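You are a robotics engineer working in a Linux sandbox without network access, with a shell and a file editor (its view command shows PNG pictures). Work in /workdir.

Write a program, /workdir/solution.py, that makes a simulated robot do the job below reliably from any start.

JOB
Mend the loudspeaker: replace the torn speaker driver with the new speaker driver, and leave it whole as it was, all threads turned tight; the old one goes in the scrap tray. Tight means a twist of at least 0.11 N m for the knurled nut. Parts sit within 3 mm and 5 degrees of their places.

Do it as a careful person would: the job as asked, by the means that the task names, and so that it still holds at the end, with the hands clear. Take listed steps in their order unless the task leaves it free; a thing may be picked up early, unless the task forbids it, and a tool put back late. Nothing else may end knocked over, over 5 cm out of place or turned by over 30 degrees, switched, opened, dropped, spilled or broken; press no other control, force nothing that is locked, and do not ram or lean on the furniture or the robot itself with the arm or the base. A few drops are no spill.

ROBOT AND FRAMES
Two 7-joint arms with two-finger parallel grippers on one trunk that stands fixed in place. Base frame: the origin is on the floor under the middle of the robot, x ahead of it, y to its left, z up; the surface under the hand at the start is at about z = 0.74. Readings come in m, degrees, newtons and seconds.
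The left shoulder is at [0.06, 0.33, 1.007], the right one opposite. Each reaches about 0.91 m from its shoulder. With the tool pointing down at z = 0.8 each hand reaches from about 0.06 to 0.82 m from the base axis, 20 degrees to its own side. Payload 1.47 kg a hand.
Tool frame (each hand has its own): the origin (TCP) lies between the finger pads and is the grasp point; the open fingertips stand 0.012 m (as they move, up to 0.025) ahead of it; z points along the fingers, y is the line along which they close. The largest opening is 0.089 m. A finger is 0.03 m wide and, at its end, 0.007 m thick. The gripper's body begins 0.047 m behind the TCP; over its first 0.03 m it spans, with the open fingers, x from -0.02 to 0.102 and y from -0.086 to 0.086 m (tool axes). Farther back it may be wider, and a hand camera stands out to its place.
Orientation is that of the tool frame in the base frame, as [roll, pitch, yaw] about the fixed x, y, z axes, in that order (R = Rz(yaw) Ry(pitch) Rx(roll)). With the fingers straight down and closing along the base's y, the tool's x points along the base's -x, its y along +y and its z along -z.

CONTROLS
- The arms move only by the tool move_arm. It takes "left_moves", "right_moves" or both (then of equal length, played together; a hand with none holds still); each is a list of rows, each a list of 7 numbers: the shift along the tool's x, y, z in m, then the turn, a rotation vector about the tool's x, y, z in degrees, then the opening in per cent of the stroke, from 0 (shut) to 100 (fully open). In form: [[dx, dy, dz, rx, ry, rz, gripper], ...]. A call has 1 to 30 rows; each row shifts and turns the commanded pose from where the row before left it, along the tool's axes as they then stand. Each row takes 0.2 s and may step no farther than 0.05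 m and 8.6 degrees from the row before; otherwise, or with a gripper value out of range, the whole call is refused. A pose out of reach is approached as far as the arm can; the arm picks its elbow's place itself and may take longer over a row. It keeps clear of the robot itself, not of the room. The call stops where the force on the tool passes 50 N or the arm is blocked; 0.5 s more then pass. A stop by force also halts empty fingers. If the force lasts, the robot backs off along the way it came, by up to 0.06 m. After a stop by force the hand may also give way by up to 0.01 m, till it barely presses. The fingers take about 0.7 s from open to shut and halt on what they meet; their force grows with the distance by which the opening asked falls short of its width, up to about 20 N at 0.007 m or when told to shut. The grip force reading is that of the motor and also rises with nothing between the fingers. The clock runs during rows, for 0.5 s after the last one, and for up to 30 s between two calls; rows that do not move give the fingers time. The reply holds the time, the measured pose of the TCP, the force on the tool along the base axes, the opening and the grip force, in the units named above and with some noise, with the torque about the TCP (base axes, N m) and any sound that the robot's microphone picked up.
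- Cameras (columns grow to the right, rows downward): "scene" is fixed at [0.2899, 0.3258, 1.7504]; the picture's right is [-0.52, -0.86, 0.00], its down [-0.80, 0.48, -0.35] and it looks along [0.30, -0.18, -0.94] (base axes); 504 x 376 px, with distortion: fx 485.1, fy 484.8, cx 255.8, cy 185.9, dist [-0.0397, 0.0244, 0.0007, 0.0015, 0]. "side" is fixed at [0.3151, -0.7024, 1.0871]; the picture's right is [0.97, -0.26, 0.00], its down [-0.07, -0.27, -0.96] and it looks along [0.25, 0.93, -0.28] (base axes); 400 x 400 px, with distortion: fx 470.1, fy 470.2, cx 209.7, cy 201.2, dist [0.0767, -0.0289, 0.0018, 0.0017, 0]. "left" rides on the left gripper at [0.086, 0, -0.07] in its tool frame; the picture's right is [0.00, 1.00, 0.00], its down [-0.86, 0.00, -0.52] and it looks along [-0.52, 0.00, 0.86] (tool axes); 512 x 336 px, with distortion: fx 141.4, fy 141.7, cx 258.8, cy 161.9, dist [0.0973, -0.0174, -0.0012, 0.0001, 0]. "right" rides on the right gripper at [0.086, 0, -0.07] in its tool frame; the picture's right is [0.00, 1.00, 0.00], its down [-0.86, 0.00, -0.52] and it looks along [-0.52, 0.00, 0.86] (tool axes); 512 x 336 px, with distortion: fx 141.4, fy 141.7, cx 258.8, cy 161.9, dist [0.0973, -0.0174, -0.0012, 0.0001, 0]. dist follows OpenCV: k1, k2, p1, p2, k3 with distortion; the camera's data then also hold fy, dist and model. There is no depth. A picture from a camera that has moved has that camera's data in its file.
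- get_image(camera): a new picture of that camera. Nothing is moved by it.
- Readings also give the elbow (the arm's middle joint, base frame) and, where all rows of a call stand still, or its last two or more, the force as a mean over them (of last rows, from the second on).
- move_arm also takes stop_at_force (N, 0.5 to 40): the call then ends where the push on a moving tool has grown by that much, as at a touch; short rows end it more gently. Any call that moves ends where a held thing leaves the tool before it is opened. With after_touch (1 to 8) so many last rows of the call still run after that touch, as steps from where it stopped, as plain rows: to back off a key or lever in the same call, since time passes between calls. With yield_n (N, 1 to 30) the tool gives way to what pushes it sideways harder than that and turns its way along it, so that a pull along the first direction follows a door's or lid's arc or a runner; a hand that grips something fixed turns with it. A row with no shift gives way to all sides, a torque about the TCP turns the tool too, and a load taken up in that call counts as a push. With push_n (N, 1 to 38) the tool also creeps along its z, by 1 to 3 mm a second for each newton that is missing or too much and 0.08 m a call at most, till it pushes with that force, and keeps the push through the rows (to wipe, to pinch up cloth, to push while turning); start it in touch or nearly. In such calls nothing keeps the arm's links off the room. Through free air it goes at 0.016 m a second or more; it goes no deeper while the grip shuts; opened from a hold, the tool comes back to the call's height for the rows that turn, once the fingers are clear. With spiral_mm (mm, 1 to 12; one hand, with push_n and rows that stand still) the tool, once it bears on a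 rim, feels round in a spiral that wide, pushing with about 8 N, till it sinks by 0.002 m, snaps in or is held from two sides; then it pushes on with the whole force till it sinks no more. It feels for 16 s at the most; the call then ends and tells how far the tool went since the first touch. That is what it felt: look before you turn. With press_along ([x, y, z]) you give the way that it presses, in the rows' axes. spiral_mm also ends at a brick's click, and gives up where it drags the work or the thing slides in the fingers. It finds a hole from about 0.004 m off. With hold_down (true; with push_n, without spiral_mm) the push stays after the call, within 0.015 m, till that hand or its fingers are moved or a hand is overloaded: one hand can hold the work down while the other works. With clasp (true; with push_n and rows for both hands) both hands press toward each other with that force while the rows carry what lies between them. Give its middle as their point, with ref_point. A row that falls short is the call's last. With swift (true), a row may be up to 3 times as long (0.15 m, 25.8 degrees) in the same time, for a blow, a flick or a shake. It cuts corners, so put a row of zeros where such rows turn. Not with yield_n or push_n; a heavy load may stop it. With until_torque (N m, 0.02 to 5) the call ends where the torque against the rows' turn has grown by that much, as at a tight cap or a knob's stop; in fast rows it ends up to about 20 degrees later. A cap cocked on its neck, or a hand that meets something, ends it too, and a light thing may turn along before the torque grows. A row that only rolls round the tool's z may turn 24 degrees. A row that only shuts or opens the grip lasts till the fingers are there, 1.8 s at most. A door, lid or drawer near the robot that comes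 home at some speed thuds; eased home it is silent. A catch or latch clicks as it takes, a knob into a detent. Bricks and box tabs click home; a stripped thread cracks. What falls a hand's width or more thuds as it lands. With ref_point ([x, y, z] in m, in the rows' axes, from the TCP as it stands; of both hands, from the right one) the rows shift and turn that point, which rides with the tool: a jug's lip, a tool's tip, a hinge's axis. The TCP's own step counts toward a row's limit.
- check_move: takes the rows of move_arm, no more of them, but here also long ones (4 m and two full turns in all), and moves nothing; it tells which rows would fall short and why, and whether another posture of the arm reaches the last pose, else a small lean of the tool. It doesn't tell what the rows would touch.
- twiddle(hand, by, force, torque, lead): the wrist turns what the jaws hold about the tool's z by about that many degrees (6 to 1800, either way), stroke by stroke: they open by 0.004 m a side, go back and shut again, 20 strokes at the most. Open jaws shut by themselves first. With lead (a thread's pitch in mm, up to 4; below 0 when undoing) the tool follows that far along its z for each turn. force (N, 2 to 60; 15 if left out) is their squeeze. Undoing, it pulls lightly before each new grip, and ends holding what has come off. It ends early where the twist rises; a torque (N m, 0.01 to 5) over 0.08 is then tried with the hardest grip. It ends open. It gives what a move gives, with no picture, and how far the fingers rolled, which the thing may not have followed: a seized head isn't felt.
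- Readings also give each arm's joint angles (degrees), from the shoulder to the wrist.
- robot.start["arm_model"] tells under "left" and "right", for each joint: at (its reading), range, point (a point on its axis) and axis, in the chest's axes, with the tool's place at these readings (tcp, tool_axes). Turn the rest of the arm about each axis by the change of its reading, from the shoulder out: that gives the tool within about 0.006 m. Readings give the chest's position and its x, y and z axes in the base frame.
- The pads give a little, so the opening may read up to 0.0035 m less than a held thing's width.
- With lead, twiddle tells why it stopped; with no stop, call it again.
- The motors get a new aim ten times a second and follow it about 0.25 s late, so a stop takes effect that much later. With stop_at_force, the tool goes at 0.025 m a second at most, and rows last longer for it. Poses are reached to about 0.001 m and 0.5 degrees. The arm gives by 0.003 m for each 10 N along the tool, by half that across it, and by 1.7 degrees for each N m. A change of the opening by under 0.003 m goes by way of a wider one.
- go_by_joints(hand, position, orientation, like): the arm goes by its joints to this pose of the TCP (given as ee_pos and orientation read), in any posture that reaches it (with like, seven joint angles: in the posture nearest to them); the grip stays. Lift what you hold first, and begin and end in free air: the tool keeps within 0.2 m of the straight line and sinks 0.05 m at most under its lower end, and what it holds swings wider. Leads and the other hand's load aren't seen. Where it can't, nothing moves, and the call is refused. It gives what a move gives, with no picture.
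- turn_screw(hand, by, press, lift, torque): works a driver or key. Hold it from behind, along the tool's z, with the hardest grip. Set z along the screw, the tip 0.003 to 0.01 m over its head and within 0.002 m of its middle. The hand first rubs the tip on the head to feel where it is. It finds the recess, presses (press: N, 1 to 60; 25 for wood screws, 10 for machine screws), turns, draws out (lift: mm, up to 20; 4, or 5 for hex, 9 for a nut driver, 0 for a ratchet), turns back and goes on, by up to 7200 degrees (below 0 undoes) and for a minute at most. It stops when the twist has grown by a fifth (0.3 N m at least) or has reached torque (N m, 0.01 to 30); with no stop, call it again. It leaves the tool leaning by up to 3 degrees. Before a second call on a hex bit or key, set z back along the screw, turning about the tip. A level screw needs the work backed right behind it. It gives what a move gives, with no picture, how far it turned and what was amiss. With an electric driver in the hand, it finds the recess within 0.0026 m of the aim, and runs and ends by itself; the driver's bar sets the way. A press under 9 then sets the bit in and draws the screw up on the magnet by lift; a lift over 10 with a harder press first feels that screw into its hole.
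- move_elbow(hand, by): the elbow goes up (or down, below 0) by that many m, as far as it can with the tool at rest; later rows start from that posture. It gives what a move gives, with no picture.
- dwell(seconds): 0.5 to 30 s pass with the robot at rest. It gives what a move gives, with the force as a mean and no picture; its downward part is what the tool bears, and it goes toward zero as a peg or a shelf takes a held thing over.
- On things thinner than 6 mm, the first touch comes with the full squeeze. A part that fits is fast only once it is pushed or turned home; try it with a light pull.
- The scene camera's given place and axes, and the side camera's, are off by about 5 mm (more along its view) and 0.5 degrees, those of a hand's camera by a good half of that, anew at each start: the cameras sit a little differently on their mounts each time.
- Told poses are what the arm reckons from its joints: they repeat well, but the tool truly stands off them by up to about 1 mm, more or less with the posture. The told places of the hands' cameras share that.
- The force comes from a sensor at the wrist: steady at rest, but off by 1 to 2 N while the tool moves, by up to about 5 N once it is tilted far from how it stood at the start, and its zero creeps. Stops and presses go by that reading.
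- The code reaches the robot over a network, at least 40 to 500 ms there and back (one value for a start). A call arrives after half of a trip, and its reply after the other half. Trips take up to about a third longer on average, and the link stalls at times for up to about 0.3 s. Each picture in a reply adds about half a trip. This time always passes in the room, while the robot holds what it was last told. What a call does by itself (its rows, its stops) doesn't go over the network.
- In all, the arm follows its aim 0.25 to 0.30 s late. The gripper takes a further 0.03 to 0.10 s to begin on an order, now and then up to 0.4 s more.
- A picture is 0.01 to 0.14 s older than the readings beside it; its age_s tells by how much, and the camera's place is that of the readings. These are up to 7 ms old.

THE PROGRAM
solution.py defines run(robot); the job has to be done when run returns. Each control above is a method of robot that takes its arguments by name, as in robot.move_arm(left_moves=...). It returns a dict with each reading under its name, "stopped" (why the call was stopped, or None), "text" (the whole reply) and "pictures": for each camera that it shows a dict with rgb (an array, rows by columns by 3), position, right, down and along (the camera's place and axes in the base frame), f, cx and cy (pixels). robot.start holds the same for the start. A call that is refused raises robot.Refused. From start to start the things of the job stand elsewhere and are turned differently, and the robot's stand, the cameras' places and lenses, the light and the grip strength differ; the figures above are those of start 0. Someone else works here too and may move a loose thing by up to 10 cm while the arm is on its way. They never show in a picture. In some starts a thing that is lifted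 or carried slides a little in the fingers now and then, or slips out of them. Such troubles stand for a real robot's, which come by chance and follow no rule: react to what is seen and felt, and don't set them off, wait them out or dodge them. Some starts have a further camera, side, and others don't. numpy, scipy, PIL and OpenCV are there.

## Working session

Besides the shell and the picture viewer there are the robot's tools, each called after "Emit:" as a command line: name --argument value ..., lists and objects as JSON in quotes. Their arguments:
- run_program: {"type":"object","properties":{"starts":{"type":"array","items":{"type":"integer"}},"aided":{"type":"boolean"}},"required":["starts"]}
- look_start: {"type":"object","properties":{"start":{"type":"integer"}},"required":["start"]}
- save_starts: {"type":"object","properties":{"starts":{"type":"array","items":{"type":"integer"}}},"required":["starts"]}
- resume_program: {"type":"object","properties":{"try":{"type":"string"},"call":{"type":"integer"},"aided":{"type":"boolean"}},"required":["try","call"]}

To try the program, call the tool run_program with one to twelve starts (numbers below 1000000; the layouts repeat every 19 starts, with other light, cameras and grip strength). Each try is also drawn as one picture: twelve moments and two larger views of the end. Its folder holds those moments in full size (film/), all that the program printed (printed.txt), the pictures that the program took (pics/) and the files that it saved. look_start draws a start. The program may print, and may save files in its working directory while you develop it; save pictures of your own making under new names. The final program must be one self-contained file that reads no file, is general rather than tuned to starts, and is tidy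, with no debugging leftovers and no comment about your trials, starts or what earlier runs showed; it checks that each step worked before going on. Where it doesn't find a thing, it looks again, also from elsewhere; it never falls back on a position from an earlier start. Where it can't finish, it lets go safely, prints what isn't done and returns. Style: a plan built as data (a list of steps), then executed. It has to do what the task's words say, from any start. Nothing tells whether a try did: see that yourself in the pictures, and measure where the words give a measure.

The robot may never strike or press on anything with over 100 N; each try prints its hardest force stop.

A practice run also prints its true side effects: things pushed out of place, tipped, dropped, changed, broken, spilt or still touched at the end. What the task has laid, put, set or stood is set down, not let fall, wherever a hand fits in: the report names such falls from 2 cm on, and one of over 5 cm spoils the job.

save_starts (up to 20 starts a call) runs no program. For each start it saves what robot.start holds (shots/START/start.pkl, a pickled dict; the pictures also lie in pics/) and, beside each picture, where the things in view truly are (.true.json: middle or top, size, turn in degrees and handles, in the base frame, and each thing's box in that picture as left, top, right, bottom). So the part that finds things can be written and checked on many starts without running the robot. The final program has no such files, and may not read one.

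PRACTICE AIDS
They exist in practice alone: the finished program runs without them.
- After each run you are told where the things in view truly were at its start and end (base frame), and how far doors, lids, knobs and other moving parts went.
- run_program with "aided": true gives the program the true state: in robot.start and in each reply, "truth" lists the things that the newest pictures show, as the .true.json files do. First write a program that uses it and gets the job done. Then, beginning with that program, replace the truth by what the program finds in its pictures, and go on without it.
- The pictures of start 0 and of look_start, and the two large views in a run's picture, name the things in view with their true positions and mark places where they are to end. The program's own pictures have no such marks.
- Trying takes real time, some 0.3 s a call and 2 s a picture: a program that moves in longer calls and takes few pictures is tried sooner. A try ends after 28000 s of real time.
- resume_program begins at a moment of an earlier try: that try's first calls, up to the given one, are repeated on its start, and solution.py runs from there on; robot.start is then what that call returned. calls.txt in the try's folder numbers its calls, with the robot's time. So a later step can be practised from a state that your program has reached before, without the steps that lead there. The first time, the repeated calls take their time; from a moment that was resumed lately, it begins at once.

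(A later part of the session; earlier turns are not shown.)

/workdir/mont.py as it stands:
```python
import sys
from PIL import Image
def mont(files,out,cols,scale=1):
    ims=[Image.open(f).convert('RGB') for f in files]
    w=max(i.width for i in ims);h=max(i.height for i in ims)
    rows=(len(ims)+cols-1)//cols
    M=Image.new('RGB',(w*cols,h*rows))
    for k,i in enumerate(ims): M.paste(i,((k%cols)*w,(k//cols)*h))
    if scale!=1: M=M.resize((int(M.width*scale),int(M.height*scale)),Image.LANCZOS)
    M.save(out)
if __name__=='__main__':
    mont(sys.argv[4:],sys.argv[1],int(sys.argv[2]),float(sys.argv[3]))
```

View /workdir/my/a.png

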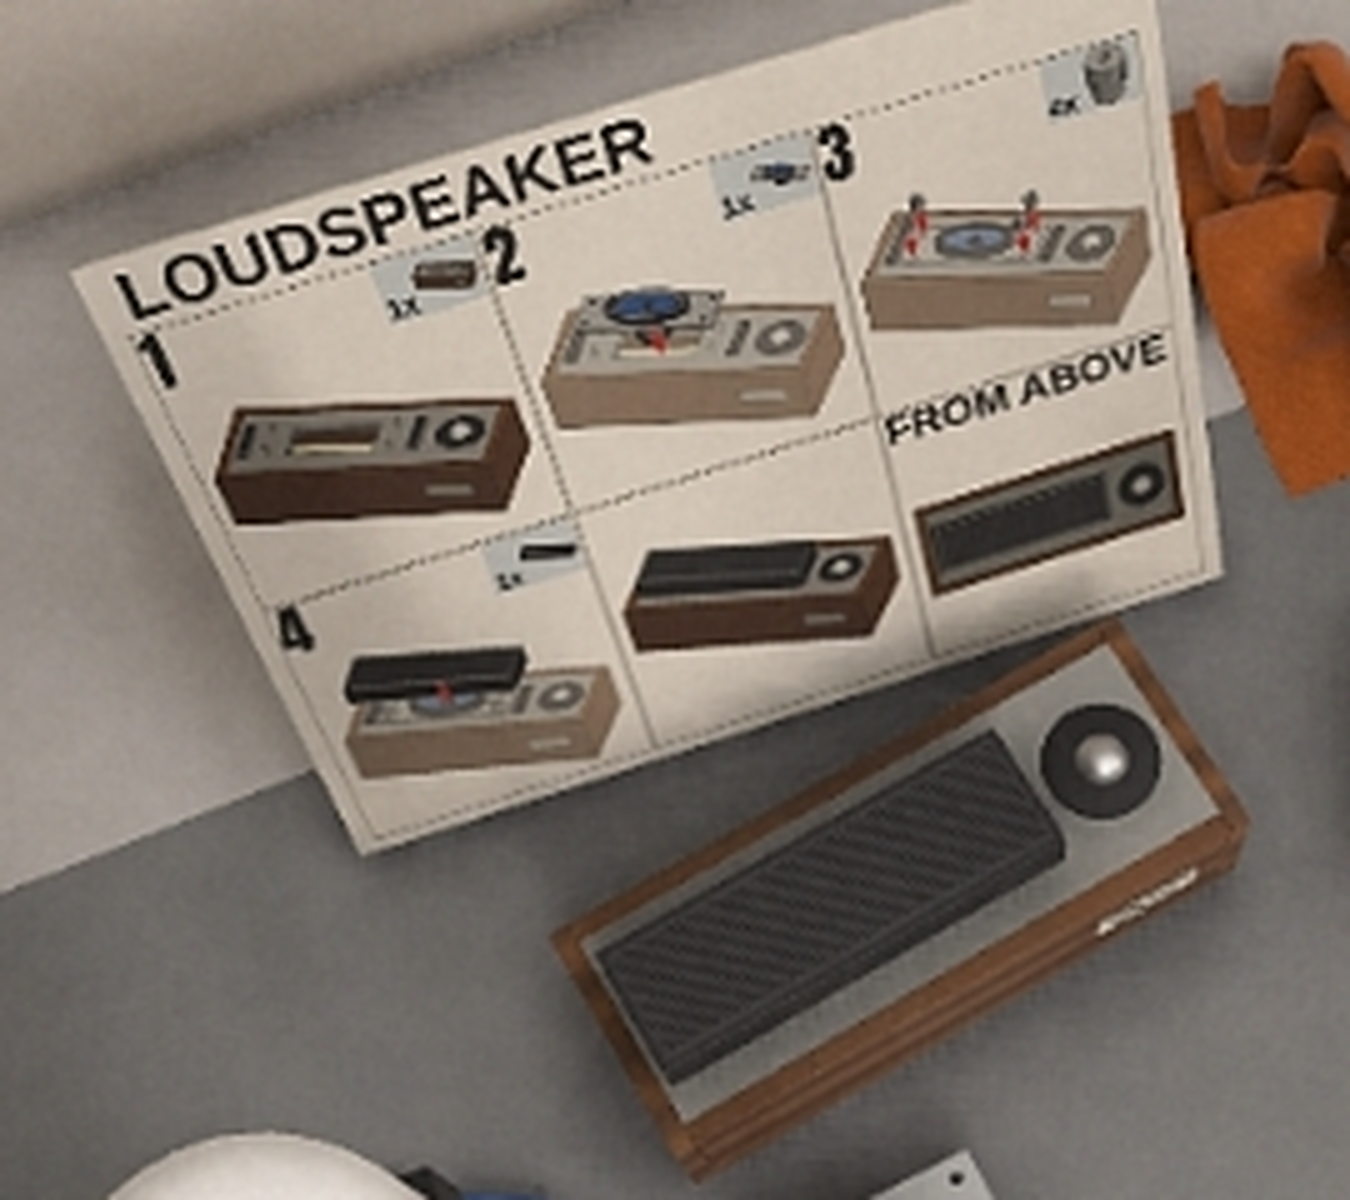

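```bash
cd /workdir; cat > lib.py <<'E'
import numpy as np, pickle, json
from scipy.spatial.transform import Rotation as Rot
np.set_printoptions(precision=4,suppress=True,linewidth=160)
def down(yaw):
    "tool pointing down, its x axis at this yaw (deg)"
    a=np.radians(yaw); c,s=np.cos(a),np.sin(a)
    return np.array([[c,s,0],[s,-c,0],[0,0,-1.]])
def Rz(d):
    return Rot.from_euler('z',d,degrees=True).as_matrix()
class Rig:
    def __init__(s,robot):
        s.r=robot; s.last=robot.start; s.truth={}; s.n=0
        s.grip={h:100*robot.start[h+'_grip_width']/0.0888 for h in('left','right')}
        s.grip={h:min(100,v) for h,v in s.grip.items()}
        s.note(robot.start)
    def note(s,rep):
        if 'left_ee_pos' in rep: s.last=rep
        for t in rep.get('truth',[]) or []: s.truth[t['name']]=t
        return rep
    def pose(s,h):
        return np.array(s.last[h+'_ee_pos']),Rot.from_euler('xyz',s.last[h+'_orientation'],degrees=True).as_matrix()
    def rows(s,h,way,grip=None,step=0.04,turn=8.0):
        p,R=s.pose(h); g=s.grip[h] if grip is None else grip; out=[]
        for q,Q in way:
            q=np.array(q,float); Q=R if Q is None else Q
            rv=Rot.from_matrix(R.T@Q).as_rotvec(degrees=True)
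            n=max(1,int(np.ceil(max(np.linalg.norm(q-p)/step,np.linalg.norm(rv)/turn))))
            d=(q-p)/n; dR=Rot.from_rotvec(rv/n,degrees=True).as_matrix()
            for i in range(n):
                out.append([*map(float,R.T@d),*map(float,rv/n),g]); R=R@dR
            p=q
        return out
    def go(s,h,q,Q=None,grip=None,step=0.04,**kw):
        return s.path(h,[(q,Q)],grip,step,**kw)
    def path(s,h,way,grip=None,step=0.04,**kw):
        rows=s.rows(h,way,grip,step)
        if grip is not None: s.grip[h]=grip
        while rows:
            rep=s.note(s.r.move_arm(**{h+'_moves':rows[:30]},**kw)); rows=rows[30:]
            if rep['stopped']: break
        s.show(h,rep)
        return rep
    def fingers(s,h,g,n=1):
        s.grip[h]=g
        rep=s.note(s.r.move_arm(**{h+'_moves':[[0,0,0,0,0,0,g]]*n})); s.show(h,rep); return rep
    def show(s,h,rep):
        print('t',rep['time'],h,rep[h+'_ee_pos'],rep[h+'_orientation'],'F',rep[h+'_contact_force'],'T',rep[h+'_ft_torque'],'w',rep[h+'_grip_width'],rep[h+'_grip_force'],'stop',rep['stopped'],'pics',list(rep.get('pictures',{})), 'J',rep[h+'_joint angles'])
    def shot(s,cam,name=None):
        rep=s.r.get_image(camera=cam); s.note(rep)
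        if name:
            pickle.dump(dict(pic=rep['pictures'][cam],last={k:v for k,v in s.last.items() if k!='pictures'},truth=rep.get('truth')),open(f'{name}.pkl','wb'))
        return rep
E
cat > solution.py <<'E'
import sys; sys.path.insert(0,'/workdir')
from lib import *
def run(robot):
    g=Rig(robot)
    print(robot.start['truth'])
    print([a for a in dir(robot) if not a.startswith('_')])
    gr=g.truth['speaker grille']; c=np.array(gr['centre']); yaw=gr['yaw']
    Q=down(yaw)
    rep=g.go('left',[c[0],c[1],0.93],Q)
    print(rep['text']); print(rep.keys())
    rep=g.shot('left'); print(rep['text'], rep.keys())
    g.go('left',[c[0],c[1],0.845],Q)
    g.shot('left')
    g.fingers('left',72)
    g.go('left',[c[0],c[1],0.838],Q)
    g.fingers('left',0)
    g.shot('left');g.shot('side')
    for k in range(8):
        g.go('left',[c[0],c[1],0.838+0.003*(k+1)],Q)
    g.go('left',[c[0],c[1],0.90],Q)
    g.shot('left');g.shot('side')
    g.go('left',[0.40,0.3,0.90],down(-90))
    g.go('left',[0.40,0.3,0.78],down(-90))
    g.go('left',[0.40,0.3,0.74],down(-90),stop_at_force=4)
    g.shot('left');g.shot('side')
    g.fingers('left',100)
    g.go('left',[0.40,0.3,0.92],down(-90))
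    g.shot('scene')
    g.go('left',[c[0],c[1],0.92],Q)
    g.shot('left');g.shot('side')
    g.go('left',[c[0],c[1],0.86],Q)
    rep=g.shot('left')
    for t in g.truth.values(): print(t)
E
```

```text
(no output)
```

Emit:
run_program --starts '[0]' --aided true

```text
start 0: the program ran to its end; ended at 26 s after 33 calls; force stops 0; side effects: none; picture: runs/002_start0/film.png
truly, at the start (base frame, m): loudspeaker cabinet middle [0.588, 0.153, 0.783], turned -124.0 degrees; new speaker driver middle [0.548, 0.477, 0.765], turned 170.0 degrees; speaker grille middle [0.606, 0.18, 0.828], turned -124.0 degrees; speaker scrap top [0.593, -0.145, 0.744], turned -104.0 degrees; spares tray middle [0.562, 0.416, 0.747], turned -80.0 degrees; scrap tray middle [0.593, -0.145, 0.754], turned -104.0 degrees
truly, at the end (base frame, m): loudspeaker cabinet middle [0.588, 0.153, 0.783], turned -124.0 degrees; new speaker driver middle [0.548, 0.477, 0.765], turned 170.0 degrees; speaker grille middle [0.606, 0.18, 0.828], turned -124.0 degrees; speaker scrap top [0.593, -0.145, 0.744], turned -104.0 degrees; spares tray middle [0.562, 0.416, 0.747], turned -80.0 degrees; loudspeaker leaflet middle [0.846, 0.255, 0.873], turned -86.0 degrees; scrap tray middle [0.593, -0.145, 0.754], turned -104.0 degrees
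0.0 16.6 stop None pics [] J [-119.4, -103.1, 47.0, 106.3, 92.1, 134.7, 175.2]
t 16.5 left [0.534, 0.239, 0.9666] [179.8, -0.2, -145.0] F [0.1, 0.3, -0.4] T [-0.04, 0.01, 0.0] w 0.0 17.4 stop None pics [] J [-119.4, -103.1, 47.0, 106.3, 92.1, 134.7, 175.2]
t 18.0 left [0.534, 0.239, 0.9666] [179.8, -0.2, -145.0] F [-0.1, 0.4, -0.2] T [-0.06, -0.02, 0.0] w 0.0 16.8 stop None pics [] J [-119.4, -103.1, 47.0, 106.3, 92.1, 134.7, 175.2]
t 18.9 left [0.5325, 0.2386, 0.9644] [179.8, -0.2, -145.0] F [0.1, 0.1, -0.2] T [0.0, 0.01, 0.01] w 0.0 16.3 stop None pics [] J [-119.0, -103.4, 47.1, 106.8, 92.1, 134.7, 175.2]
t 19.8 left [0.5319, 0.2392, 0.9636] [179.8, -0.3, -145.0] F [0.1, 0.2, -0.3] T [-0.03, 0.02, 0.0] w 0.0 16.2 stop None pics [] J [-118.3, -102.9, 47.9, 107.1, 91.4, 133.8, 175.0]
t 22.1 left [0.5319, 0.2393, 0.9634] [179.8, -0.2, -144.6] F [-0.1, 0.6, -0.1] T [-0.08, -0.01, 0.0] w 0.0888 0.1 stop None pics [] J [-118.3, -102.9, 48.0, 107.1, 91.3, 133.8, 175.4]
t 23.1 left [0.5319, 0.2393, 0.9634] [179.8, -0.2, -144.6] F [-0.2, 0.5, -0.2] T [-0.06, -0.03, -0.01] w 0.0888 0.0 stop None pics [] J [-118.3, -102.9, 48.0, 107.1, 91.3, 133.8, 175.4]
t 24.3 left [0.5319, 0.2393, 0.9634] [179.8, -0.2, -144.6] F [-0.1, 0.4, -0.2] T [-0.06, -0.01, 0.0] w 0.0888 0.1 stop None pics [] J [-118.3, -102.9, 48.0, 107.1, 91.3, 133.8, 175.4]
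t 25.8 left [0.5319, 0.2393, 0.9634] [179.8, -0.2, -144.6] F [0.0, 0.4, -0.3] T [-0.05, 0.01, 0.0] w 0.0888 0.1 stop None pics [] J [-118.3, -102.9, 48.0, 107.1, 91.3, 133.8, 175.4]
{'name': 'loudspeaker cabinet', 'centre': [0.588, 0.153, 0.783], 'size': [0.28, 0.11, 0.087], 'yaw': -124.0, 'tilt': 0, 'foot_top_z': [0.74, 0.827]}
{'name': 'new speaker driver', 'centre': [0.548, 0.477, 0.765], 'size': [0.144, 0.052, 0.043], 'yaw': 170.0, 'tilt': 0, 'foot_top_z': [0.744, 0.787]}
{'name': 'speaker grille', 'centre': [0.606, 0.18, 0.828], 'size': [0.19, 0.059, 0.026], 'yaw': -124.0, 'tilt': 0, 'foot_top_z': [0.815, 0.841]}
{'name': 'speaker scrap', 'top': [0.593, -0.145, 0.744], 'size': [0.194, 0.124], 'yaw': -104.0}
{'name': 'spares tray', 'centre': [0.562, 0.416, 0.747], 'size': [0.18, 0.1, 0.014], 'yaw': -80.0, 'tilt': 0, 'foot_top_z': [0.74, 0.754]}
{'name': 'scrap tray', 'centre': [0.593, -0.145, 0.754], 'size': [0.2, 0.13, 0.028], 'yaw': -104.0, 'tilt': 0, 'foot_top_z': [0.74, 0.768]}
{'name': 'loudspeaker leaflet', 'centre': [0.846, 0.255, 0.873], 'size': [0.42, 0.193, 0.265], 'yaw': -86.0, 'tilt': 0, 'foot_top_z': [0.74, 1.005]}
```

```bash
cd /workdir; ls -R runs/002_start0; head -c 7000 runs/002_start0/printed.txt; cat runs/002_start0/calls.txt | head -20
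```

```text
runs/002_start0:
calls.txt
film
film.png
pics
printed.txt
solution.py

runs/002_start0/film:
00_0s.png
01_5s.png
02_5s.png
03_11s.png
04_11s.png
05_16s.png
06_16s.png
07_22s.png
08_22s.png
09_23s.png
10_23s.png
11_26s.png

runs/002_start0/pics:
000_left.json
000_left.png
000_right.json
000_right.png
000_scene.json
000_scene.png
000_side.json
000_side.png
002_left.json
002_left.png
004_left.json
004_left.png
009_left.json
009_left.png
010_side.json
010_side.png
022_left.json
022_left.png
023_side.json
023_side.png
027_left.json
027_left.png
028_side.json
028_side.png
032_scene.json
032_scene.png
034_left.json
034_left.png
035_side.json
035_side.png
037_left.json
037_left.png
[{'name': 'loudspeaker cabinet', 'centre': [0.588, 0.153, 0.783], 'size': [0.28, 0.11, 0.087], 'yaw': -124.0, 'tilt': 0, 'foot_top_z': [0.74, 0.827]}, {'name': 'new speaker driver', 'centre': [0.548, 0.477, 0.765], 'size': [0.144, 0.052, 0.043], 'yaw': 170.0, 'tilt': 0, 'foot_top_z': [0.744, 0.787]}, {'name': 'speaker grille', 'centre': [0.606, 0.18, 0.828], 'size': [0.19, 0.059, 0.026], 'yaw': -124.0, 'tilt': 0, 'foot_top_z': [0.815, 0.841]}, {'name': 'speaker scrap', 'top': [0.593, -0.145, 0.744], 'size': [0.194, 0.124], 'yaw': -104.0}, {'name': 'spares tray', 'centre': [0.562, 0.416, 0.747], 'size': [0.18, 0.1, 0.014], 'yaw': -80.0, 'tilt': 0, 'foot_top_z': [0.74, 0.754]}, {'name': 'scrap tray', 'centre': [0.593, -0.145, 0.754], 'size': [0.2, 0.13, 0.028], 'yaw': -104.0, 'tilt': 0, 'foot_top_z': [0.74, 0.768]}]
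['Refused', 'start']
t 2.2 left [0.534, 0.2388, 0.9686] [179.7, -0.2, -144.7] F [0.0, 0.3, -0.1] T [-0.06, 0.0, -0.01] w 0.0888 0.1 stop None pics [] J [-118.9, -102.1, 47.5, 106.0, 91.2, 134.0, 175.5]
time: 2.2
left_ee_pos: [0.534, 0.2388, 0.9686]
left_orientation: [179.7, -0.2, -144.7]
left_contact_force: [0.0, 0.3, -0.1]
left_ft_torque: [-0.06, 0.0, -0.01]
left_grip_width: 0.0888
left_grip_force: 0.1
left_joint angles: [-118.9, -102.1, 47.5, 106.0, 91.2, 134.0, 175.5]
left_elbow: [0.2361, 0.0911, 0.9801]
left hand out of reach, approached as far as the arm can: row 6 (row 6: joint 7 at its end (1 is at the shoulder); short by 0.033 m and 7.0 degrees)
right_ee_pos: [0.3878, -0.0529, 1.0635]
right_orientation: [180.0, 0.0, 180.0]
right_contact_force: [0.0, -0.2, 0.2]
right_ft_torque: [0.03, 0.01, 0.0]
right_grip_width: 0.0888
right_grip_force: 0.1
right_joint angles: [36.3, -9.8, 3.6, 111.6, 0.6, 78.2, -140.3]
right_elbow: [0.06, -0.3262, 1.3048]
left joints allow a turn about the tool's z of: [350.0, 0.0]
chest position: [0.0, 0.0001, 1.0071]
chest axes: [[1.0, -0.0001, 0.0], [0.0001, 1.0, 0.0], [0.0, 0.0, 1.0]]
dict_keys(['stopped', 'text', 'time', 'left_ee_pos', 'left_orientation', 'left_contact_force', 'left_ft_torque', 'left_grip_width', 'left_grip_force', 'left_joint angles', 'left_elbow', 'left hand out of reach, approached as far as the arm can', 'right_ee_pos', 'right_orientation', 'right_contact_force', 'right_ft_torque', 'right_grip_width', 'right_grip_force', 'right_joint angles', 'right_elbow', "left joints allow a turn about the tool's z of", 'chest position', 'chest axes', 'truth', 'pictures'])
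taken dict_keys(['stopped', 'text', 'taken', 'truth', 'pictures'])
t 3.4 left [0.534, 0.2391, 0.9664] [179.8, -0.2, -144.7] F [-0.1, 0.4, -0.1] T [-0.05, 0.0, 0.0] w 0.0888 0.1 stop None pics [] J [-119.4, -103.1, 46.9, 106.3, 92.1, 134.8, 175.5]
t 5.0 left [0.534, 0.239, 0.9666] [179.8, -0.2, -145.0] F [0.0, 0.5, -0.1] T [-0.08, 0.0, 0.0] w 0.0639 0.1 stop None pics [] J [-119.4, -103.0, 47.0, 106.3, 92.1, 134.7, 175.2]
t 5.9 left [0.534, 0.239, 0.9666] [179.8, -0.2, -145.0] F [0.0, 0.5, -0.1] T [-0.07, 0.0, -0.01] w 0.0639 0.0 stop None pics [] J [-119.4, -103.1, 47.0, 106.3, 92.1, 134.7, 175.2]
t 7.4 left [0.534, 0.239, 0.9666] [179.8, -0.2, -145.0] F [-0.2, 0.4, -0.1] T [-0.05, -0.04, 0.0] w 0.0 16.1 stop None pics [] J [-119.4, -103.1, 47.0, 106.3, 92.1, 134.7, 175.2]
t 9.1 left [0.534, 0.239, 0.9666] [179.8, -0.2, -145.0] F [-0.1, 0.2, -0.2] T [-0.03, -0.02, -0.01] w 0.0 15.7 stop None pics [] J [-119.4, -103.1, 47.0, 106.3, 92.1, 134.7, 175.2]
t 10.0 left [0.534, 0.239, 0.9666] [179.8, -0.2, -145.0] F [-0.2, 0.4, -0.1] T [-0.06, -0.04, 0.0] w 0.0 16.1 stop None pics [] J [-119.4, -103.1, 47.0, 106.3, 92.1, 134.7, 175.2]
t 10.9 left [0.534, 0.239, 0.9666] [179.8, -0.2, -145.0] F [-0.1, 0.3, -0.1] T [-0.05, -0.01, 0.0] w 0.0 16.3 stop None pics [] J [-119.4, -103.1, 47.0, 106.3, 92.1, 134.7, 175.2]
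t 11.9 left [0.534, 0.239, 0.9666] [179.8, -0.2, -145.0] F [-0.2, 0.4, -0.3] T [-0.05, -0.04, 0.0] w 0.0 16.3 stop None pics [] J [-119.4, -103.1, 47.0, 106.3, 92.1, 134.7, 175.2]
t 12.8 left [0.534, 0.239, 0.9666] [179.8, -0.2, -145.0] F [0.0, 0.3, -0.3] T [-0.05, -0.01, 0.0] w 0.0 16.3 stop None pics [] J [-119.4, -103.1, 47.0, 106.3, 92.1, 134.7, 175.2]
t 13.7 left [0.534, 0.239, 0.9666] [179.8, -0.2, -145.0] F [0.0, 0.3, -0.1] T [-0.05, -0.01, 0.0] w 0.0 16.3 stop None pics [] J [-119.4, -103.1, 47.0, 106.3, 92.1, 134.7, 175.2]
t 14.6 left [0.534, 0.239, 0.9666] [179.8, -0.2, -145.0] F [0.0, 0.3, -0.3] T [-0.05, -0.02, -0.01] w 0.0 16.1 stop None pics [] J [-119.4, -103.1, 47.0, 106.3, 92.1, 134.7, 175.2]
t 15.6 left [0.534, 0.239, 0.9666] [179.8, -0.2, -145.0] F [-0.1, 0.3, -0.3] T [-0.04, -0.02, 0.0] w 0.0 16.6 stop None pics [] J [-119.4, -103.1, 47.0, 106.3, 92.1, 134.7, 175.2]
t 16.5 left [0.534, 0.239, 0.9666] [179.8, -0.2, -145.0] F [0.1, 0.3, -0.4] T [-0.04, 0.01, 0.0] w 0.0 17.4 stop None pics [] J [-119.4, -103.1, 47.0, 106.3, 92.1, 134.7, 175.2]
t 18.0 left [0.534, 0.239, 0.9666] [179.8, -0.2, -145.0] F [-0.1, 0.4, -0.2] T [-0.06, -0.02, 0.0] w 0.0 16.8 stop None pics [] J [-119.4, -103.1, 47.0, 106.3, 92.1, 134.7, 175.2]
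t 18.9 left [0.5325, 0.2386, 0.9644] [179.8, -0.2, -145.0] F [0.1, 0.1, -0.2] T [0.0, 0.01, 0.01] w 0.0 16.3 stop None pics [] J [-119.0, -103.4, 47.1, 106.8, 92.1, 134.7, 175.2]
t 19.8 left [0.5319, 0.2392, 0.9636] [179.8, -0.3, -145.0] F [0.1, 0.2, -0.3] T [-0.03, 0.02, 0.0] w 0.0 16.2 stop None pics [] J [-118.3, -102.9, 47.9, 107.1, 91.4, 133.8, 175.0]
t 22.1 left [0.5319, 0.2393, 0.9634] [179.8, -0.2, -144.6] F [-0.1, 0.6, -0.1] T [-0.08, -0.01, 0.0] w 0.0888 0.1 stop None pics [] J [-118.3, -102.9, 48.0, 107.1, 91.3, 133.8, 175.4]
t 23.1 left [0.5319, 0.2393, 0.9634] [179.8, -0.2, -144.6] F [-0.2, 0.5, -0.2] T [-0.06, -0.03, -0.01] w 0.0888 0.0 stop None pics [] J [-118.3, -102.9, 48.0, 107.1, 91.3, 133.8, 175.4]
t 24.3 left [0.5319, 0.2393, 0.9634] [179.8, -0.2, -144.6] F [-0.1, 0.4, -0.2] T [-0.06, -0.01, 0.0] w 0.0888 0.1 stop None pics [] J [-118.3, -102.9, 48.0, 107.1, 91.3, 133.8, 175.4]
t 25.8 left [0.5319, 0.2393, 0.9634] [179.8, -0.2, -144.6] F [0.0, 0.4, -0.3] T [-0.05, 0.01, 0.0] w 0.0888 0.1 stop None pics [] J [-118.3, -102.9, 48.0, 107.1, 91.3, 133.8, 175.4]
{'name': 'loudspeaker cabinet', 'centre': [0.588, 0.153, 0.783], 'size': [0.28, 0.11, 0.087], 'yaw': -124.0, 'tilt': 0, 'foot_top_z': [0.74, 0.827]}
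{'name': 'new speaker driver', 'centre': [0.548, 0.477, 0.765], 'size': [0.144, 0.052, 0.043], 'yaw': 170.0, 'tilt': 0, 'foot_top_z': [0.744, 0.787]}
{'name': 'speaker grille', 'centre': [0.606, 0.18, 0.828], 'size': [0.19, 0.059, 0.026], 'yaw': -124.0, 'tilt': 0, 'foot_top_z': [0.815, 0.841]}
{'name': 'speaker scrap', 'top': [0.593, -0.145, 0.744], 'size': [0.194, 0.124], 'yaw': -104.0}
{'name': 'spares tray', 'centre': [0.562, 0.416, 0.747], 'size': [0.18, 0.1, 0.014], 'yaw': -80.0, 'tilt': 0, 'foot_top_z': [0.74, 0.754]}
{'name': 'scrap tray', 'centre': [0.593, -0.145, 0.754], 'size': [0.2, 0.13, 0.028], 'yaw': -104.0, 'tilt': 0, 'foot_top_z': [0.74, 0.768]}
{'name': 'loudspeaker leaflet', 'centre'1 2.2 s move_arm
2 2.4 s get_image
3 3.4 s move_arm
4 3.6 s get_image
5 5.0 s move_arm
6 5.9 s move_arm
7 7.4 s move_arm
8 7.6 s get_image
9 7.9 s get_image
10 9.1 s move_arm
11 10.0 s move_arm
12 10.9 s move_arm
13 11.9 s move_arm
14 12.8 s move_arm
15 13.7 s move_arm
16 14.6 s move_arm
17 15.6 s move_arm
18 16.5 s move_arm
19 16.7 s get_image
20 17.0 s get_image
```

View /workdir/runs/002_start0/film.png

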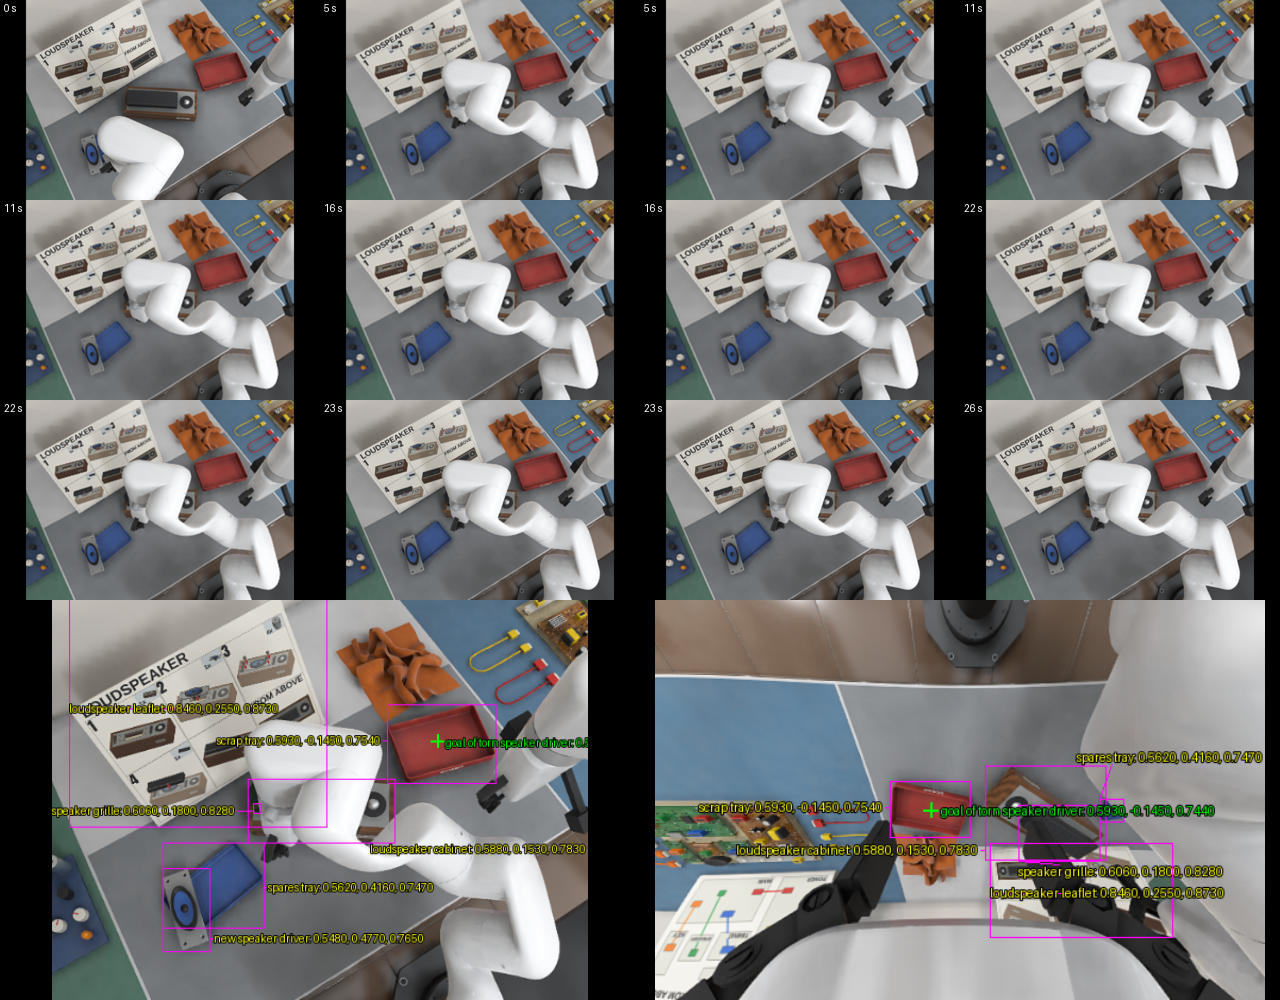

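```bash
cd /workdir; cat > kin.py <<'E'
import numpy as np
from scipy.spatial.transform import Rotation as Rot
def rod(a,t):
    K=np.array([[0,-a[2],a[1]],[a[2],0,-a[0]],[-a[1],a[0],0]])
    return np.eye(3)+np.sin(t)*K+(1-np.cos(t))*K@K
class Arm:
    def __init__(s,start,h):
        m=start['arm_model'][h]; C=np.array(start['chest axes']).T; o=np.array(start['chest position'])
        s.at=np.array(m['at']); s.rng=np.array(m['range'])
        s.pt=np.array(m['point'])@C.T+o; s.ax=np.array(m['axis'])@C.T; s.ax/=np.linalg.norm(s.ax,axis=1)[:,None]
        s.tcp=C@np.array(m['tcp'])+o; s.R=C@np.array(m['tool_axes']).T
    def fk(s,q):
        R=np.eye(3);t=np.zeros(3);P=[];A=[]
        for i in range(7):
            P.append(R@s.pt[i]+t);A.append(R@s.ax[i])
            r=rod(s.ax[i],np.radians(q[i]-s.at[i]))
            t=t+R@(s.pt[i]-r@s.pt[i]);R=R@r
        return R@s.tcp+t,R@s.R,np.array(P),np.array(A)
E
python3 - <<'E'
import pickle,numpy as np
from kin import *
np.set_printoptions(precision=4,suppress=True)
st=pickle.load(open('shots/0/start.pkl','rb'))
a=Arm(st,'left')
p,R,P,A=a.fk([-118.9,-102.1,47.5,106,91.2,134,175.5]);print(p,Rot.from_matrix(R).as_euler('xyz',degrees=True))
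for h in('left','right'):
  a=Arm(st,h)
  p,R,P,A=a.fk([0]*7);print(p,R,P,A,sep='\n')
for s in range(19):
    st=pickle.load(open(f'shots/{s}/start.pkl','rb'))
    print(s,st['left_joint angles'],st['left_orientation'],st['right_joint angles'],st['right_orientation'])
E
```

```text
[0.5341 0.2389 0.9692] [ 179.7656   -0.1644 -144.7104]
[-0.0411  0.3302  1.8893]
[[-1.     -0.     -0.0001]
 [ 0.     -1.      0.0001]
 [-0.0001  0.0001  1.    ]]
[[ 0.06    0.3301  1.0071]
 [ 0.06    0.3301  1.0071]
 [ 0.0599  0.3301  1.3001]
 [ 0.1125  0.3302  1.3001]
 [ 0.035   0.3302  1.6425]
 [ 0.035   0.3302  1.6425]
 [-0.0411  0.3302  1.7396]]
[[ 0.      0.     -1.    ]
 [ 0.0001  1.      0.    ]
 [-0.     -0.     -1.    ]
 [ 0.0001  1.     -0.    ]
 [ 0.     -0.0001 -1.    ]
 [ 0.0001  1.     -0.0001]
 [ 0.0001 -0.0001 -1.    ]]
[-0.041  -0.3299  1.8893]
[[-1.     -0.0001  0.0001]
 [ 0.0001 -1.     -0.    ]
 [ 0.0001 -0.      1.    ]]
[[ 0.06   -0.3299  1.0071]
 [ 0.06   -0.3299  1.0071]
 [ 0.06   -0.3299  1.3001]
 [ 0.1125 -0.3299  1.3001]
 [ 0.035  -0.33    1.6426]
 [ 0.035  -0.33    1.6426]
 [-0.041  -0.3299  1.7395]]
[[ 0.      0.      1.    ]
 [ 0.0001  1.      0.    ]
 [ 0.     -0.      1.    ]
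 [ 0.0001  1.      0.    ]
 [ 0.0001 -0.      1.    ]
 [ 0.0001  1.      0.    ]
 [ 0.0001 -0.      1.    ]]
0 [-54.1, -34.9, 40.6, 128.3, 22.1, 80.4, 157.1] [180.0, 0.0, 179.9] [36.3, -9.8, 3.6, 111.6, 0.6, 78.2, -140.3] [180.0, 0.0, 180.0]
1 [82.7, -50.7, -42.1, 120.3, -31.9, 100.1, -133.2] [-180.0, 0.1, -179.9] [46.0, -15.3, -7.9, 113.7, -2.1, 81.5, -141.3] [180.0, 0.0, -180.0]
2 [35.6, -26.2, -15.8, 122.4, -6.9, 83.0, -157.7] [-180.0, 0.0, 180.0] [82.8, -22.8, -49.9, 119.8, -17.8, 76.1, -140.4] [-180.0, 0.0, -180.0]
3 [82.5, -40.9, -47.2, 124.0, -29.0, 86.9, -135.2] [179.9, 0.1, 179.8] [46.0, -15.7, -8.1, 113.4, -2.2, 82.1, -141.5] [-180.0, 0.0, -180.0]
4 [46.5, -25.7, -40.5, 128.4, -17.2, 72.4, -165.6] [-179.9, 0.1, -179.9] [26.4, 7.4, 13.0, 86.0, -1.7, 86.7, -140.6] [-180.0, 0.1, -180.0]
5 [-49.7, -13.9, 35.4, 113.1, 8.3, 78.4, 163.4] [-179.9, 0.1, -179.9] [15.3, 14.0, 22.9, 92.9, -5.7, 74.4, -141.0] [-179.9, 0.0, -179.8]
6 [61.0, -34.7, -23.3, 120.6, -13.0, 91.8, -139.0] [180.0, 0.0, 180.0] [10.9, 3.9, 18.9, 93.6, -1.3, 82.7, -150.1] [-180.0, 0.0, 180.0]
7 [-84.1, -27.9, 55.2, 109.2, 22.5, 87.7, 146.7] [179.9, 0.0, 179.9] [27.6, 8.6, 13.0, 93.2, -2.0, 78.5, -139.1] [180.0, 0.0, 179.9]
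8 [61.9, -33.3, -50.4, 117.6, -24.9, 85.5, -161.3] [-179.8, 0.0, -180.0] [28.4, -1.4, 4.1, 111.9, 0.0, 69.6, -147.8] [-179.9, 0.0, -179.8]
9 [76.5, -37.5, -45.1, 126.0, -25.7, 83.1, -138.7] [180.0, 0.0, 180.0] [28.8, -5.6, 1.0, 111.1, 0.1, 74.6, -150.3] [180.0, 0.0, 180.0]
10 [66.9, -32.0, -50.0, 120.8, -24.2, 81.9, -154.7] [180.0, -0.1, -180.0] [37.7, -11.5, 1.3, 114.5, 0.2, 77.0, -141.0] [180.0, 0.0, 179.9]
11 [61.0, -24.4, -22.2, 116.5, -9.0, 86.3, -138.8] [-180.0, 0.0, -180.0] [63.7, -30.2, -25.1, 121.0, -12.4, 87.0, -137.7] [-179.9, -0.1, -179.9]
12 [55.4, -23.3, -40.9, 126.7, -15.8, 72.0, -158.1] [180.0, 0.0, -180.0] [30.2, -4.5, -0.1, 115.2, 0.0, 69.4, -149.8] [180.0, 0.0, 179.9]
13 [37.6, -22.9, -16.6, 127.5, -6.6, 74.7, -156.0] [-180.0, 0.0, -179.9] [58.3, -20.6, -19.4, 112.0, -6.5, 87.5, -139.6] [179.9, -0.1, 179.9]
14 [-32.7, -15.8, -17.9, 123.5, -5.1, 71.6, 131.4] [-180.0, 0.0, 179.8] [30.4, -6.0, -0.9, 113.3, -0.1, 72.8, -150.4] [-180.0, -0.1, 179.9]
15 [74.3, -36.7, -42.5, 123.2, -23.9, 85.9, -140.3] [180.0, 0.0, -180.0] [38.0, -11.0, 1.2, 112.9, 0.2, 78.1, -140.8] [-179.9, 0.0, 180.0]
16 [36.2, -13.6, -10.4, 114.7, -2.5, 78.8, -153.5] [179.9, 0.0, 180.0] [52.9, -9.4, -23.2, 113.6, -3.9, 75.1, -149.0] [-179.9, 0.0, -180.0]
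17 [62.9, -43.0, -40.5, 125.6, -26.3, 89.8, -149.0] [180.0, 0.0, 180.0] [23.8, 3.4, 12.2, 106.4, -0.7, 70.4, -143.7] [-180.0, -0.1, 179.9]
18 [39.9, -13.8, -13.7, 115.4, -3.3, 78.0, -152.7] [-179.9, 0.0, -180.0] [82.8, -22.8, -49.4, 118.1, -17.5, 77.7, -140.5] [-180.0, 0.0, 180.0]
```

```bash
cd /workdir; cat >> lib.py <<'E'
    def plane_ik(s,h,p,yaw):
        side=1 if h=='left' else -1
        d=np.array(p)-[0.06,0.33*side,1.007]
        az=np.degrees(np.arctan2(d[1],d[0])); r=np.hypot(d[0],d[1])-0.076; z=d[2]+0.247
        l1=np.hypot(0.293,0.0525); l2=np.hypot(0.3425,0.0775); D=np.hypot(r,z)
        a1=np.arccos(np.clip((l1*l1+D*D-l2*l2)/(2*l1*D),-1,1)); a2=np.arccos(np.clip((l2*l2+D*D-l1*l1)/(2*l2*D),-1,1))
        t=np.arctan2(r,z)
        j2=np.degrees(t-a1-np.arctan2(0.0525,0.293)); j24=np.degrees(t+a2+np.arctan2(0.0775,0.3425))
        j7=side*((yaw-az+180)%360-180)
        return [-side*az,j2,0,j24-j2,0,180-j24,j7]
    def jump(s,h,p,yaw):
        like=[float(x) for x in s.plane_ik(h,p,yaw)]
        print('like',np.round(like,1))
        rep=s.note(s.r.go_by_joints(hand=h,position=[float(x) for x in p],orientation=[180.0,0.0,float((yaw+180)%360-180)],like=like)); s.show(h,rep); return rep
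E
cat > solution.py <<'E'
import sys; sys.path.insert(0,'/workdir')
from lib import *
def run(robot):
    g=Rig(robot)
    gr=g.truth['speaker grille']; c=np.array(gr['centre']); yaw=gr['yaw']
    Q=down(yaw)
    rep=g.jump('left',[0.45,0.3,1.03],-90); print(rep['text'])
    rep=g.go('left',[c[0],c[1],0.93],Q)
    rep=g.shot('left')
    g.go('left',[c[0],c[1],0.86],Q)
    g.shot('left')
    g.fingers('left',85)
    g.go('left',[c[0],c[1],0.840],Q,stop_at_force=5)
    g.fingers('left',0)
    g.shot('left');g.shot('side')
    for k in range(8):
        g.go('left',[c[0],c[1],0.84+0.003*(k+1)],Q)
    g.go('left',[c[0],c[1],0.90],Q)
    g.shot('left');g.shot('side')
    g.go('left',[0.40,0.3,0.90],down(-90))
    g.go('left',[0.40,0.3,0.78],down(-90))
    g.go('left',[0.40,0.3,0.74],down(-90),stop_at_force=4)
    g.shot('left');g.shot('side')
    g.fingers('left',100)
    g.go('left',[0.40,0.3,0.92],down(-90))
    g.shot('scene')
    g.go('left',[c[0],c[1],0.92],Q)
    g.shot('left');g.shot('side')
    g.go('left',[c[0],c[1],0.86],Q)
    rep=g.shot('left')
    for t in g.truth.values(): print(t)
E
```

```text
(no output)
```

Emit:
run_program --starts '[0]' --aided true

```text
start 0: the program ran to its end; ended at 38 s after 34 calls; force stops 0; side effects: none; picture: runs/003_start0/film.png
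truly, at the start (base frame, m): loudspeaker cabinet middle [0.588, 0.153, 0.783], turned -124.0 degrees; new speaker driver middle [0.548, 0.477, 0.765], turned 170.0 degrees; speaker grille middle [0.606, 0.18, 0.828], turned -124.0 degrees; speaker scrap top [0.593, -0.145, 0.744], turned -104.0 degrees; spares tray middle [0.562, 0.416, 0.747], turned -80.0 degrees; scrap tray middle [0.593, -0.145, 0.754], turned -104.0 degrees
truly, at the end (base frame, m): loudspeaker cabinet middle [0.588, 0.153, 0.783], turned -124.0 degrees; new speaker driver middle [0.548, 0.477, 0.765], turned 170.0 degrees; knurled nut middle [0.627, 0.241, 0.826], turned -124.0 degrees; knurled nut middle [0.655, 0.222, 0.826], turned -124.0 degrees; knurled nut middle [0.557, 0.138, 0.826], turned -124.0 degrees; knurled nut middle [0.585, 0.119, 0.826], turned -124.0 degrees; speaker grille middle [0.401, 0.299, 0.753], turned -90.0 degrees; torn speaker driver middle [0.606, 0.18, 0.806], turned -124.0 degrees; speaker scrap top [0.593, -0.145, 0.744], turned -104.0 degrees; loudspeaker leaflet middle [0.846, 0.255, 0.873], turned -86.0 degrees; spares tray middle [0.562, 0.416, 0.747], turned -80.0 degrees; scrap tray middle [0.593, -0.145, 0.754], turned -104.0 degrees; screen cloth middle [0.809, -0.172, 0.753], its own corners [[0.691, -0.276, 0.741], [0.902, -0.276, 0.741], [0.919, -0.079, 0.744], [0.701, -0.074, 0.742]], 43% lying open
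[0.0, 0.3, -0.1] T [-0.05, 0.0, 0.0] w 0.0888 0.1 stop None pics [] J [4.2, 1.9, 0.9, 155.4, -0.2, 22.7, -84.5]
t 33.3 left [0.3985, 0.3003, 0.9199] [-179.6, 0.1, -89.9] F [0.1, 0.4, -0.5] T [-0.05, 0.03, 0.0] w 0.0888 0.1 stop None pics [] J [4.5, -22.5, 0.5, 147.2, 0.1, 54.9, -85.0]
t 35.6 left [0.6067, 0.1787, 0.9189] [179.6, -0.3, -124.2] F [0.1, 0.1, -0.5] T [-0.04, 0.02, -0.01] w 0.0888 0.1 stop None pics [] J [10.7, 21.3, 5.5, 97.2, -2.1, 62.0, -107.3]
t 37.3 left [0.606, 0.1804, 0.8615] [-179.8, -0.1, -124.1] F [-0.2, 0.0, 0.6] T [0.0, -0.05, 0.0] w 0.0888 0.1 stop None pics [] J [10.4, 24.6, 5.5, 102.5, -2.6, 52.9, -107.1]
{'name': 'loudspeaker cabinet', 'centre': [0.588, 0.153, 0.783], 'size': [0.28, 0.11, 0.087], 'yaw': -124.0, 'tilt': 0, 'foot_top_z': [0.74, 0.827]}
{'name': 'new speaker driver', 'centre': [0.548, 0.477, 0.765], 'size': [0.144, 0.052, 0.043], 'yaw': 170.0, 'tilt': 0, 'foot_top_z': [0.744, 0.787]}
{'name': 'speaker grille', 'centre': [0.401, 0.299, 0.753], 'size': [0.19, 0.059, 0.026], 'yaw': -90.0, 'tilt': 0, 'foot_top_z': [0.74, 0.766]}
{'name': 'speaker scrap', 'top': [0.593, -0.145, 0.744], 'size': [0.194, 0.124], 'yaw': -104.0}
{'name': 'spares tray', 'centre': [0.562, 0.416, 0.747], 'size': [0.18, 0.1, 0.014], 'yaw': -80.0, 'tilt': 0, 'foot_top_z': [0.74, 0.754]}
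{'name': 'scrap tray', 'centre': [0.593, -0.145, 0.754], 'size': [0.2, 0.13, 0.028], 'yaw': -104.0, 'tilt': 0, 'foot_top_z': [0.74, 0.768]}
{'name': 'loudspeaker leaflet', 'centre': [0.846, 0.255, 0.873], 'size': [0.42, 0.193, 0.265], 'yaw': -86.0, 'tilt': 0, 'foot_top_z': [0.74, 1.005]}
{'name': 'screen cloth', 'centre': [0.809, -0.172, 0.753], 'corners': [[0.919, -0.079, 0.744], [0.701, -0.074, 0.742], [0.691, -0.276, 0.741], [0.902, -0.276, 0.741]], 'top_z': 0.788, 'own_corners': [[0.691, -0.276, 0.741], [0.902, -0.276, 0.741], [0.919, -0.079, 0.744], [0.701, -0.074, 0.742]], 'lies_open': 0.43}
{'name': 'knurled nut', 'centre': [0.585, 0.119, 0.826], 'size': [0.014, 0.014, 0.017], 'yaw': -124.0, 'tilt': 0, 'foot_top_z': [0.818, 0.835]}
{'name': 'torn speaker driver', 'centre': [0.606, 0.18, 0.806], 'size': [0.144, 0.052, 0.043], 'yaw': -124.0, 'tilt': 0, 'foot_top_z': [0.785, 0.828]}
{'name': 'pilot bulb', 'centre': [0.6, 0.66, 0.765], 'size': [0.015, 0.015, 0.034], 'yaw': -90.0, 'tilt': 0, 'foot_top_z': [0.748, 0.782]}
{'name': 'control knob', 'centre': [0.645, 0.66, 0.756], 'size': [0.024, 0.024, 0.017], 'yaw': -40.0, 'tilt': 0, 'foot_top_z': [0.748, 0.765]}
```

```bash
cd /workdir; grep -E '^t |like' runs/003_start0/printed.txt | cut -c1-200; ls runs/003_start0/pics/*.png; python3 mont.py my/a.png 3 1.2 runs/003_start0/pics/0[0-9][1-9]_*.png runs/003_start0/pics/0[1-9]0_*.png
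```

```text
like [  4.4 -16.9   0.  123.9   0.   73.1 -85.6]
t 5.6 left [0.4501, 0.3, 1.0301] [180.0, -0.1, -89.8] F [-0.3, 0.3, 0.1] T [-0.05, -0.05, 0.0] w 0.0888 0.1 stop None pics [] J [1.8, -16.9, 2.2, 123.8, 0.8, 73.1, -86.2]
t 7.5 left [0.606, 0.1786, 0.9304] [-180.0, 0.3, -124.3] F [-0.4, 0.0, 0.3] T [-0.01, -0.02, 0.0] w 0.0888 0.0 stop None pics [] J [8.5, 20.3, 8.2, 97.0, -3.5, 62.9, -106.5]
t 8.9 left [0.6056, 0.1804, 0.8593] [179.8, 0.1, -124.1] F [-0.1, 0.2, 0.1] T [-0.05, 0.0, 0.0] w 0.0888 0.0 stop None pics [] J [10.6, 24.9, 5.4, 102.3, -3.0, 53.0, -106.7]
t 10.4 left [0.6055, 0.1804, 0.8593] [179.9, -0.4, -124.1] F [-0.1, 0.2, -0.2] T [-0.02, -0.02, 0.01] w 0.0759 0.0 stop None pics [] J [10.3, 24.9, 5.6, 102.3, -2.5, 53.1, -107.2]
t 11.9 left [0.606, 0.1803, 0.84] [179.9, 0.1, -124.1] F [-0.2, 0.2, 0.0] T [-0.03, -0.03, 0.01] w 0.0759 0.0 stop None pics [] J [10.6, 26.6, 5.4, 103.2, -3.3, 50.5, -106.5]
t 13.5 left [0.6058, 0.1805, 0.8403] [179.9, 0.0, -123.6] F [0.3, 0.3, -0.1] T [-0.06, 0.04, 0.04] w 0.0591 19.4 stop None pics [] J [10.6, 26.5, 5.4, 103.3, -3.2, 50.5, -106.2]
t 15.0 left [0.6058, 0.1806, 0.8403] [179.9, 0.0, -123.7] F [-0.9, 0.7, -2.9] T [0.01, 0.14, 0.2] w 0.0591 19.6 stop None pics [] J [10.5, 26.5, 5.4, 103.3, -3.2, 50.4, -106.3]
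t 16.0 left [0.6065, 0.1792, 0.8483] [-179.8, 0.1, -124.6] F [0.1, 0.1, -1.2] T [0.0, 0.01, 0.0] w 0.0591 19.9 stop None pics [] J [10.5, 25.8, 5.7, 103.1, -3.2, 51.1, -107.0]
t 17.0 left [0.6057, 0.1797, 0.8491] [-179.8, 0.1, -124.1] F [0.0, 0.6, -1.0] T [-0.08, 0.01, 0.0] w 0.0591 19.5 stop None pics [] J [10.5, 25.5, 5.6, 103.2, -3.2, 51.1, -106.6]
t 17.9 left [0.6062, 0.1806, 0.8515] [179.6, 0.1, -123.6] F [-0.2, 0.4, -1.0] T [-0.07, -0.02, 0.01] w 0.0591 19.4 stop None pics [] J [10.6, 25.7, 5.5, 102.4, -3.3, 52.4, -106.1]
t 18.8 left [0.6054, 0.1801, 0.8554] [-179.9, 0.1, -124.1] F [0.0, 0.1, -0.9] T [-0.01, 0.0, 0.0] w 0.0591 19.5 stop None pics [] J [10.4, 25.0, 5.7, 102.9, -3.1, 52.1, -106.7]
t 19.7 left [0.6066, 0.1793, 0.8574] [-179.9, -0.4, -124.1] F [0.1, 0.2, -0.8] T [-0.02, 0.02, 0.0] w 0.0591 19.4 stop None pics [] J [10.1, 25.1, 5.9, 102.3, -2.6, 52.7, -107.1]
t 20.6 left [0.606, 0.1809, 0.8616] [-179.9, 0.1, -124.1] F [0.3, 0.4, -0.6] T [-0.07, 0.06, 0.0] w 0.0591 19.0 stop None pics [] J [10.3, 24.6, 5.7, 102.5, -3.1, 52.9, -106.8]
t 21.6 left [0.6061, 0.1793, 0.864] [-179.8, 0.1, -124.1] F [0.0, 0.5, -0.8] T [-0.08, 0.01, -0.01] w 0.0591 20.0 stop None pics [] J [10.4, 24.4, 5.8, 102.2, -3.1, 53.3, -106.6]
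t 22.5 left [0.605, 0.1803, 0.8986] [179.6, 0.1, -123.6] F [0.5, 0.4, -1.1] T [-0.05, 0.08, 0.0] w 0.0591 19.4 stop None pics [] J [10.2, 22.1, 6.0, 99.5, -2.9, 58.9, -106.3]
t 25.9 left [0.4016, 0.3011, 0.9017] [179.9, -0.3, -90.4] F [0.0, 0.2, -0.6] T [-0.03, 0.01, -0.01] w 0.0591 19.4 stop None pics [] J [4.1, -19.7, 0.6, 148.1, 0.7, 51.7, -86.2]
t 28.2 left [0.4006, 0.2993, 0.7789] [180.0, 0.1, -89.8] F [0.2, 0.2, -0.7] T [-0.03, 0.03, 0.0] w 0.0591 19.3 stop None pics [] J [4.2, -0.9, 0.9, 155.3, -0.2, 25.7, -84.5]
t 29.8 left [0.4005, 0.2995, 0.7651] [179.9, 0.1, -89.8] F [-0.2, 0.4, 0.9] T [-0.14, 0.08, -0.06] w 0.0591 19.8 stop stopped in row 1 (left hand): the force on the tool changed by as much as was aske
t 31.8 left [0.4005, 0.2994, 0.7651] [180.0, 0.1, -89.8] F [0.0, 0.3, -0.1] T [-0.05, 0.0, 0.0] w 0.0888 0.1 stop None pics [] J [4.2, 1.9, 0.9, 155.4, -0.2, 22.7, -84.5]
t 33.3 left [0.3985, 0.3003, 0.9199] [-179.6, 0.1, -89.9] F [0.1, 0.4, -0.5] T [-0.05, 0.03, 0.0] w 0.0888 0.1 stop None pics [] J [4.5, -22.5, 0.5, 147.2, 0.1, 54.9, -85.0]
t 35.6 left [0.6067, 0.1787, 0.9189] [179.6, -0.3, -124.2] F [0.1, 0.1, -0.5] T [-0.04, 0.02, -0.01] w 0.0888 0.1 stop None pics [] J [10.7, 21.3, 5.5, 97.2, -2.1, 62.0, -107.3]
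t 37.3 left [0.606, 0.1804, 0.8615] [-179.8, -0.1, -124.1] F [-0.2, 0.0, 0.6] T [0.0, -0.05, 0.0] w 0.0888 0.1 stop None pics [] J [10.4, 24.6, 5.5, 102.5, -2.6, 52.9, -107.1]
runs/003_start0/pics/000_left.png
runs/003_start0/pics/000_right.png
runs/003_start0/pics/000_scene.png
runs/003_start0/pics/000_side.png
runs/003_start0/pics/004_left.png
runs/003_start0/pics/006_left.png
runs/003_start0/pics/011_left.png
runs/003_start0/pics/012_side.png
runs/003_start0/pics/024_left.png
runs/003_start0/pics/025_side.png
runs/003_start0/pics/030_left.png
runs/003_start0/pics/031_side.png
runs/003_start0/pics/035_scene.png
runs/003_start0/pics/037_left.png
runs/003_start0/pics/038_side.png
runs/003_start0/pics/040_left.png
```

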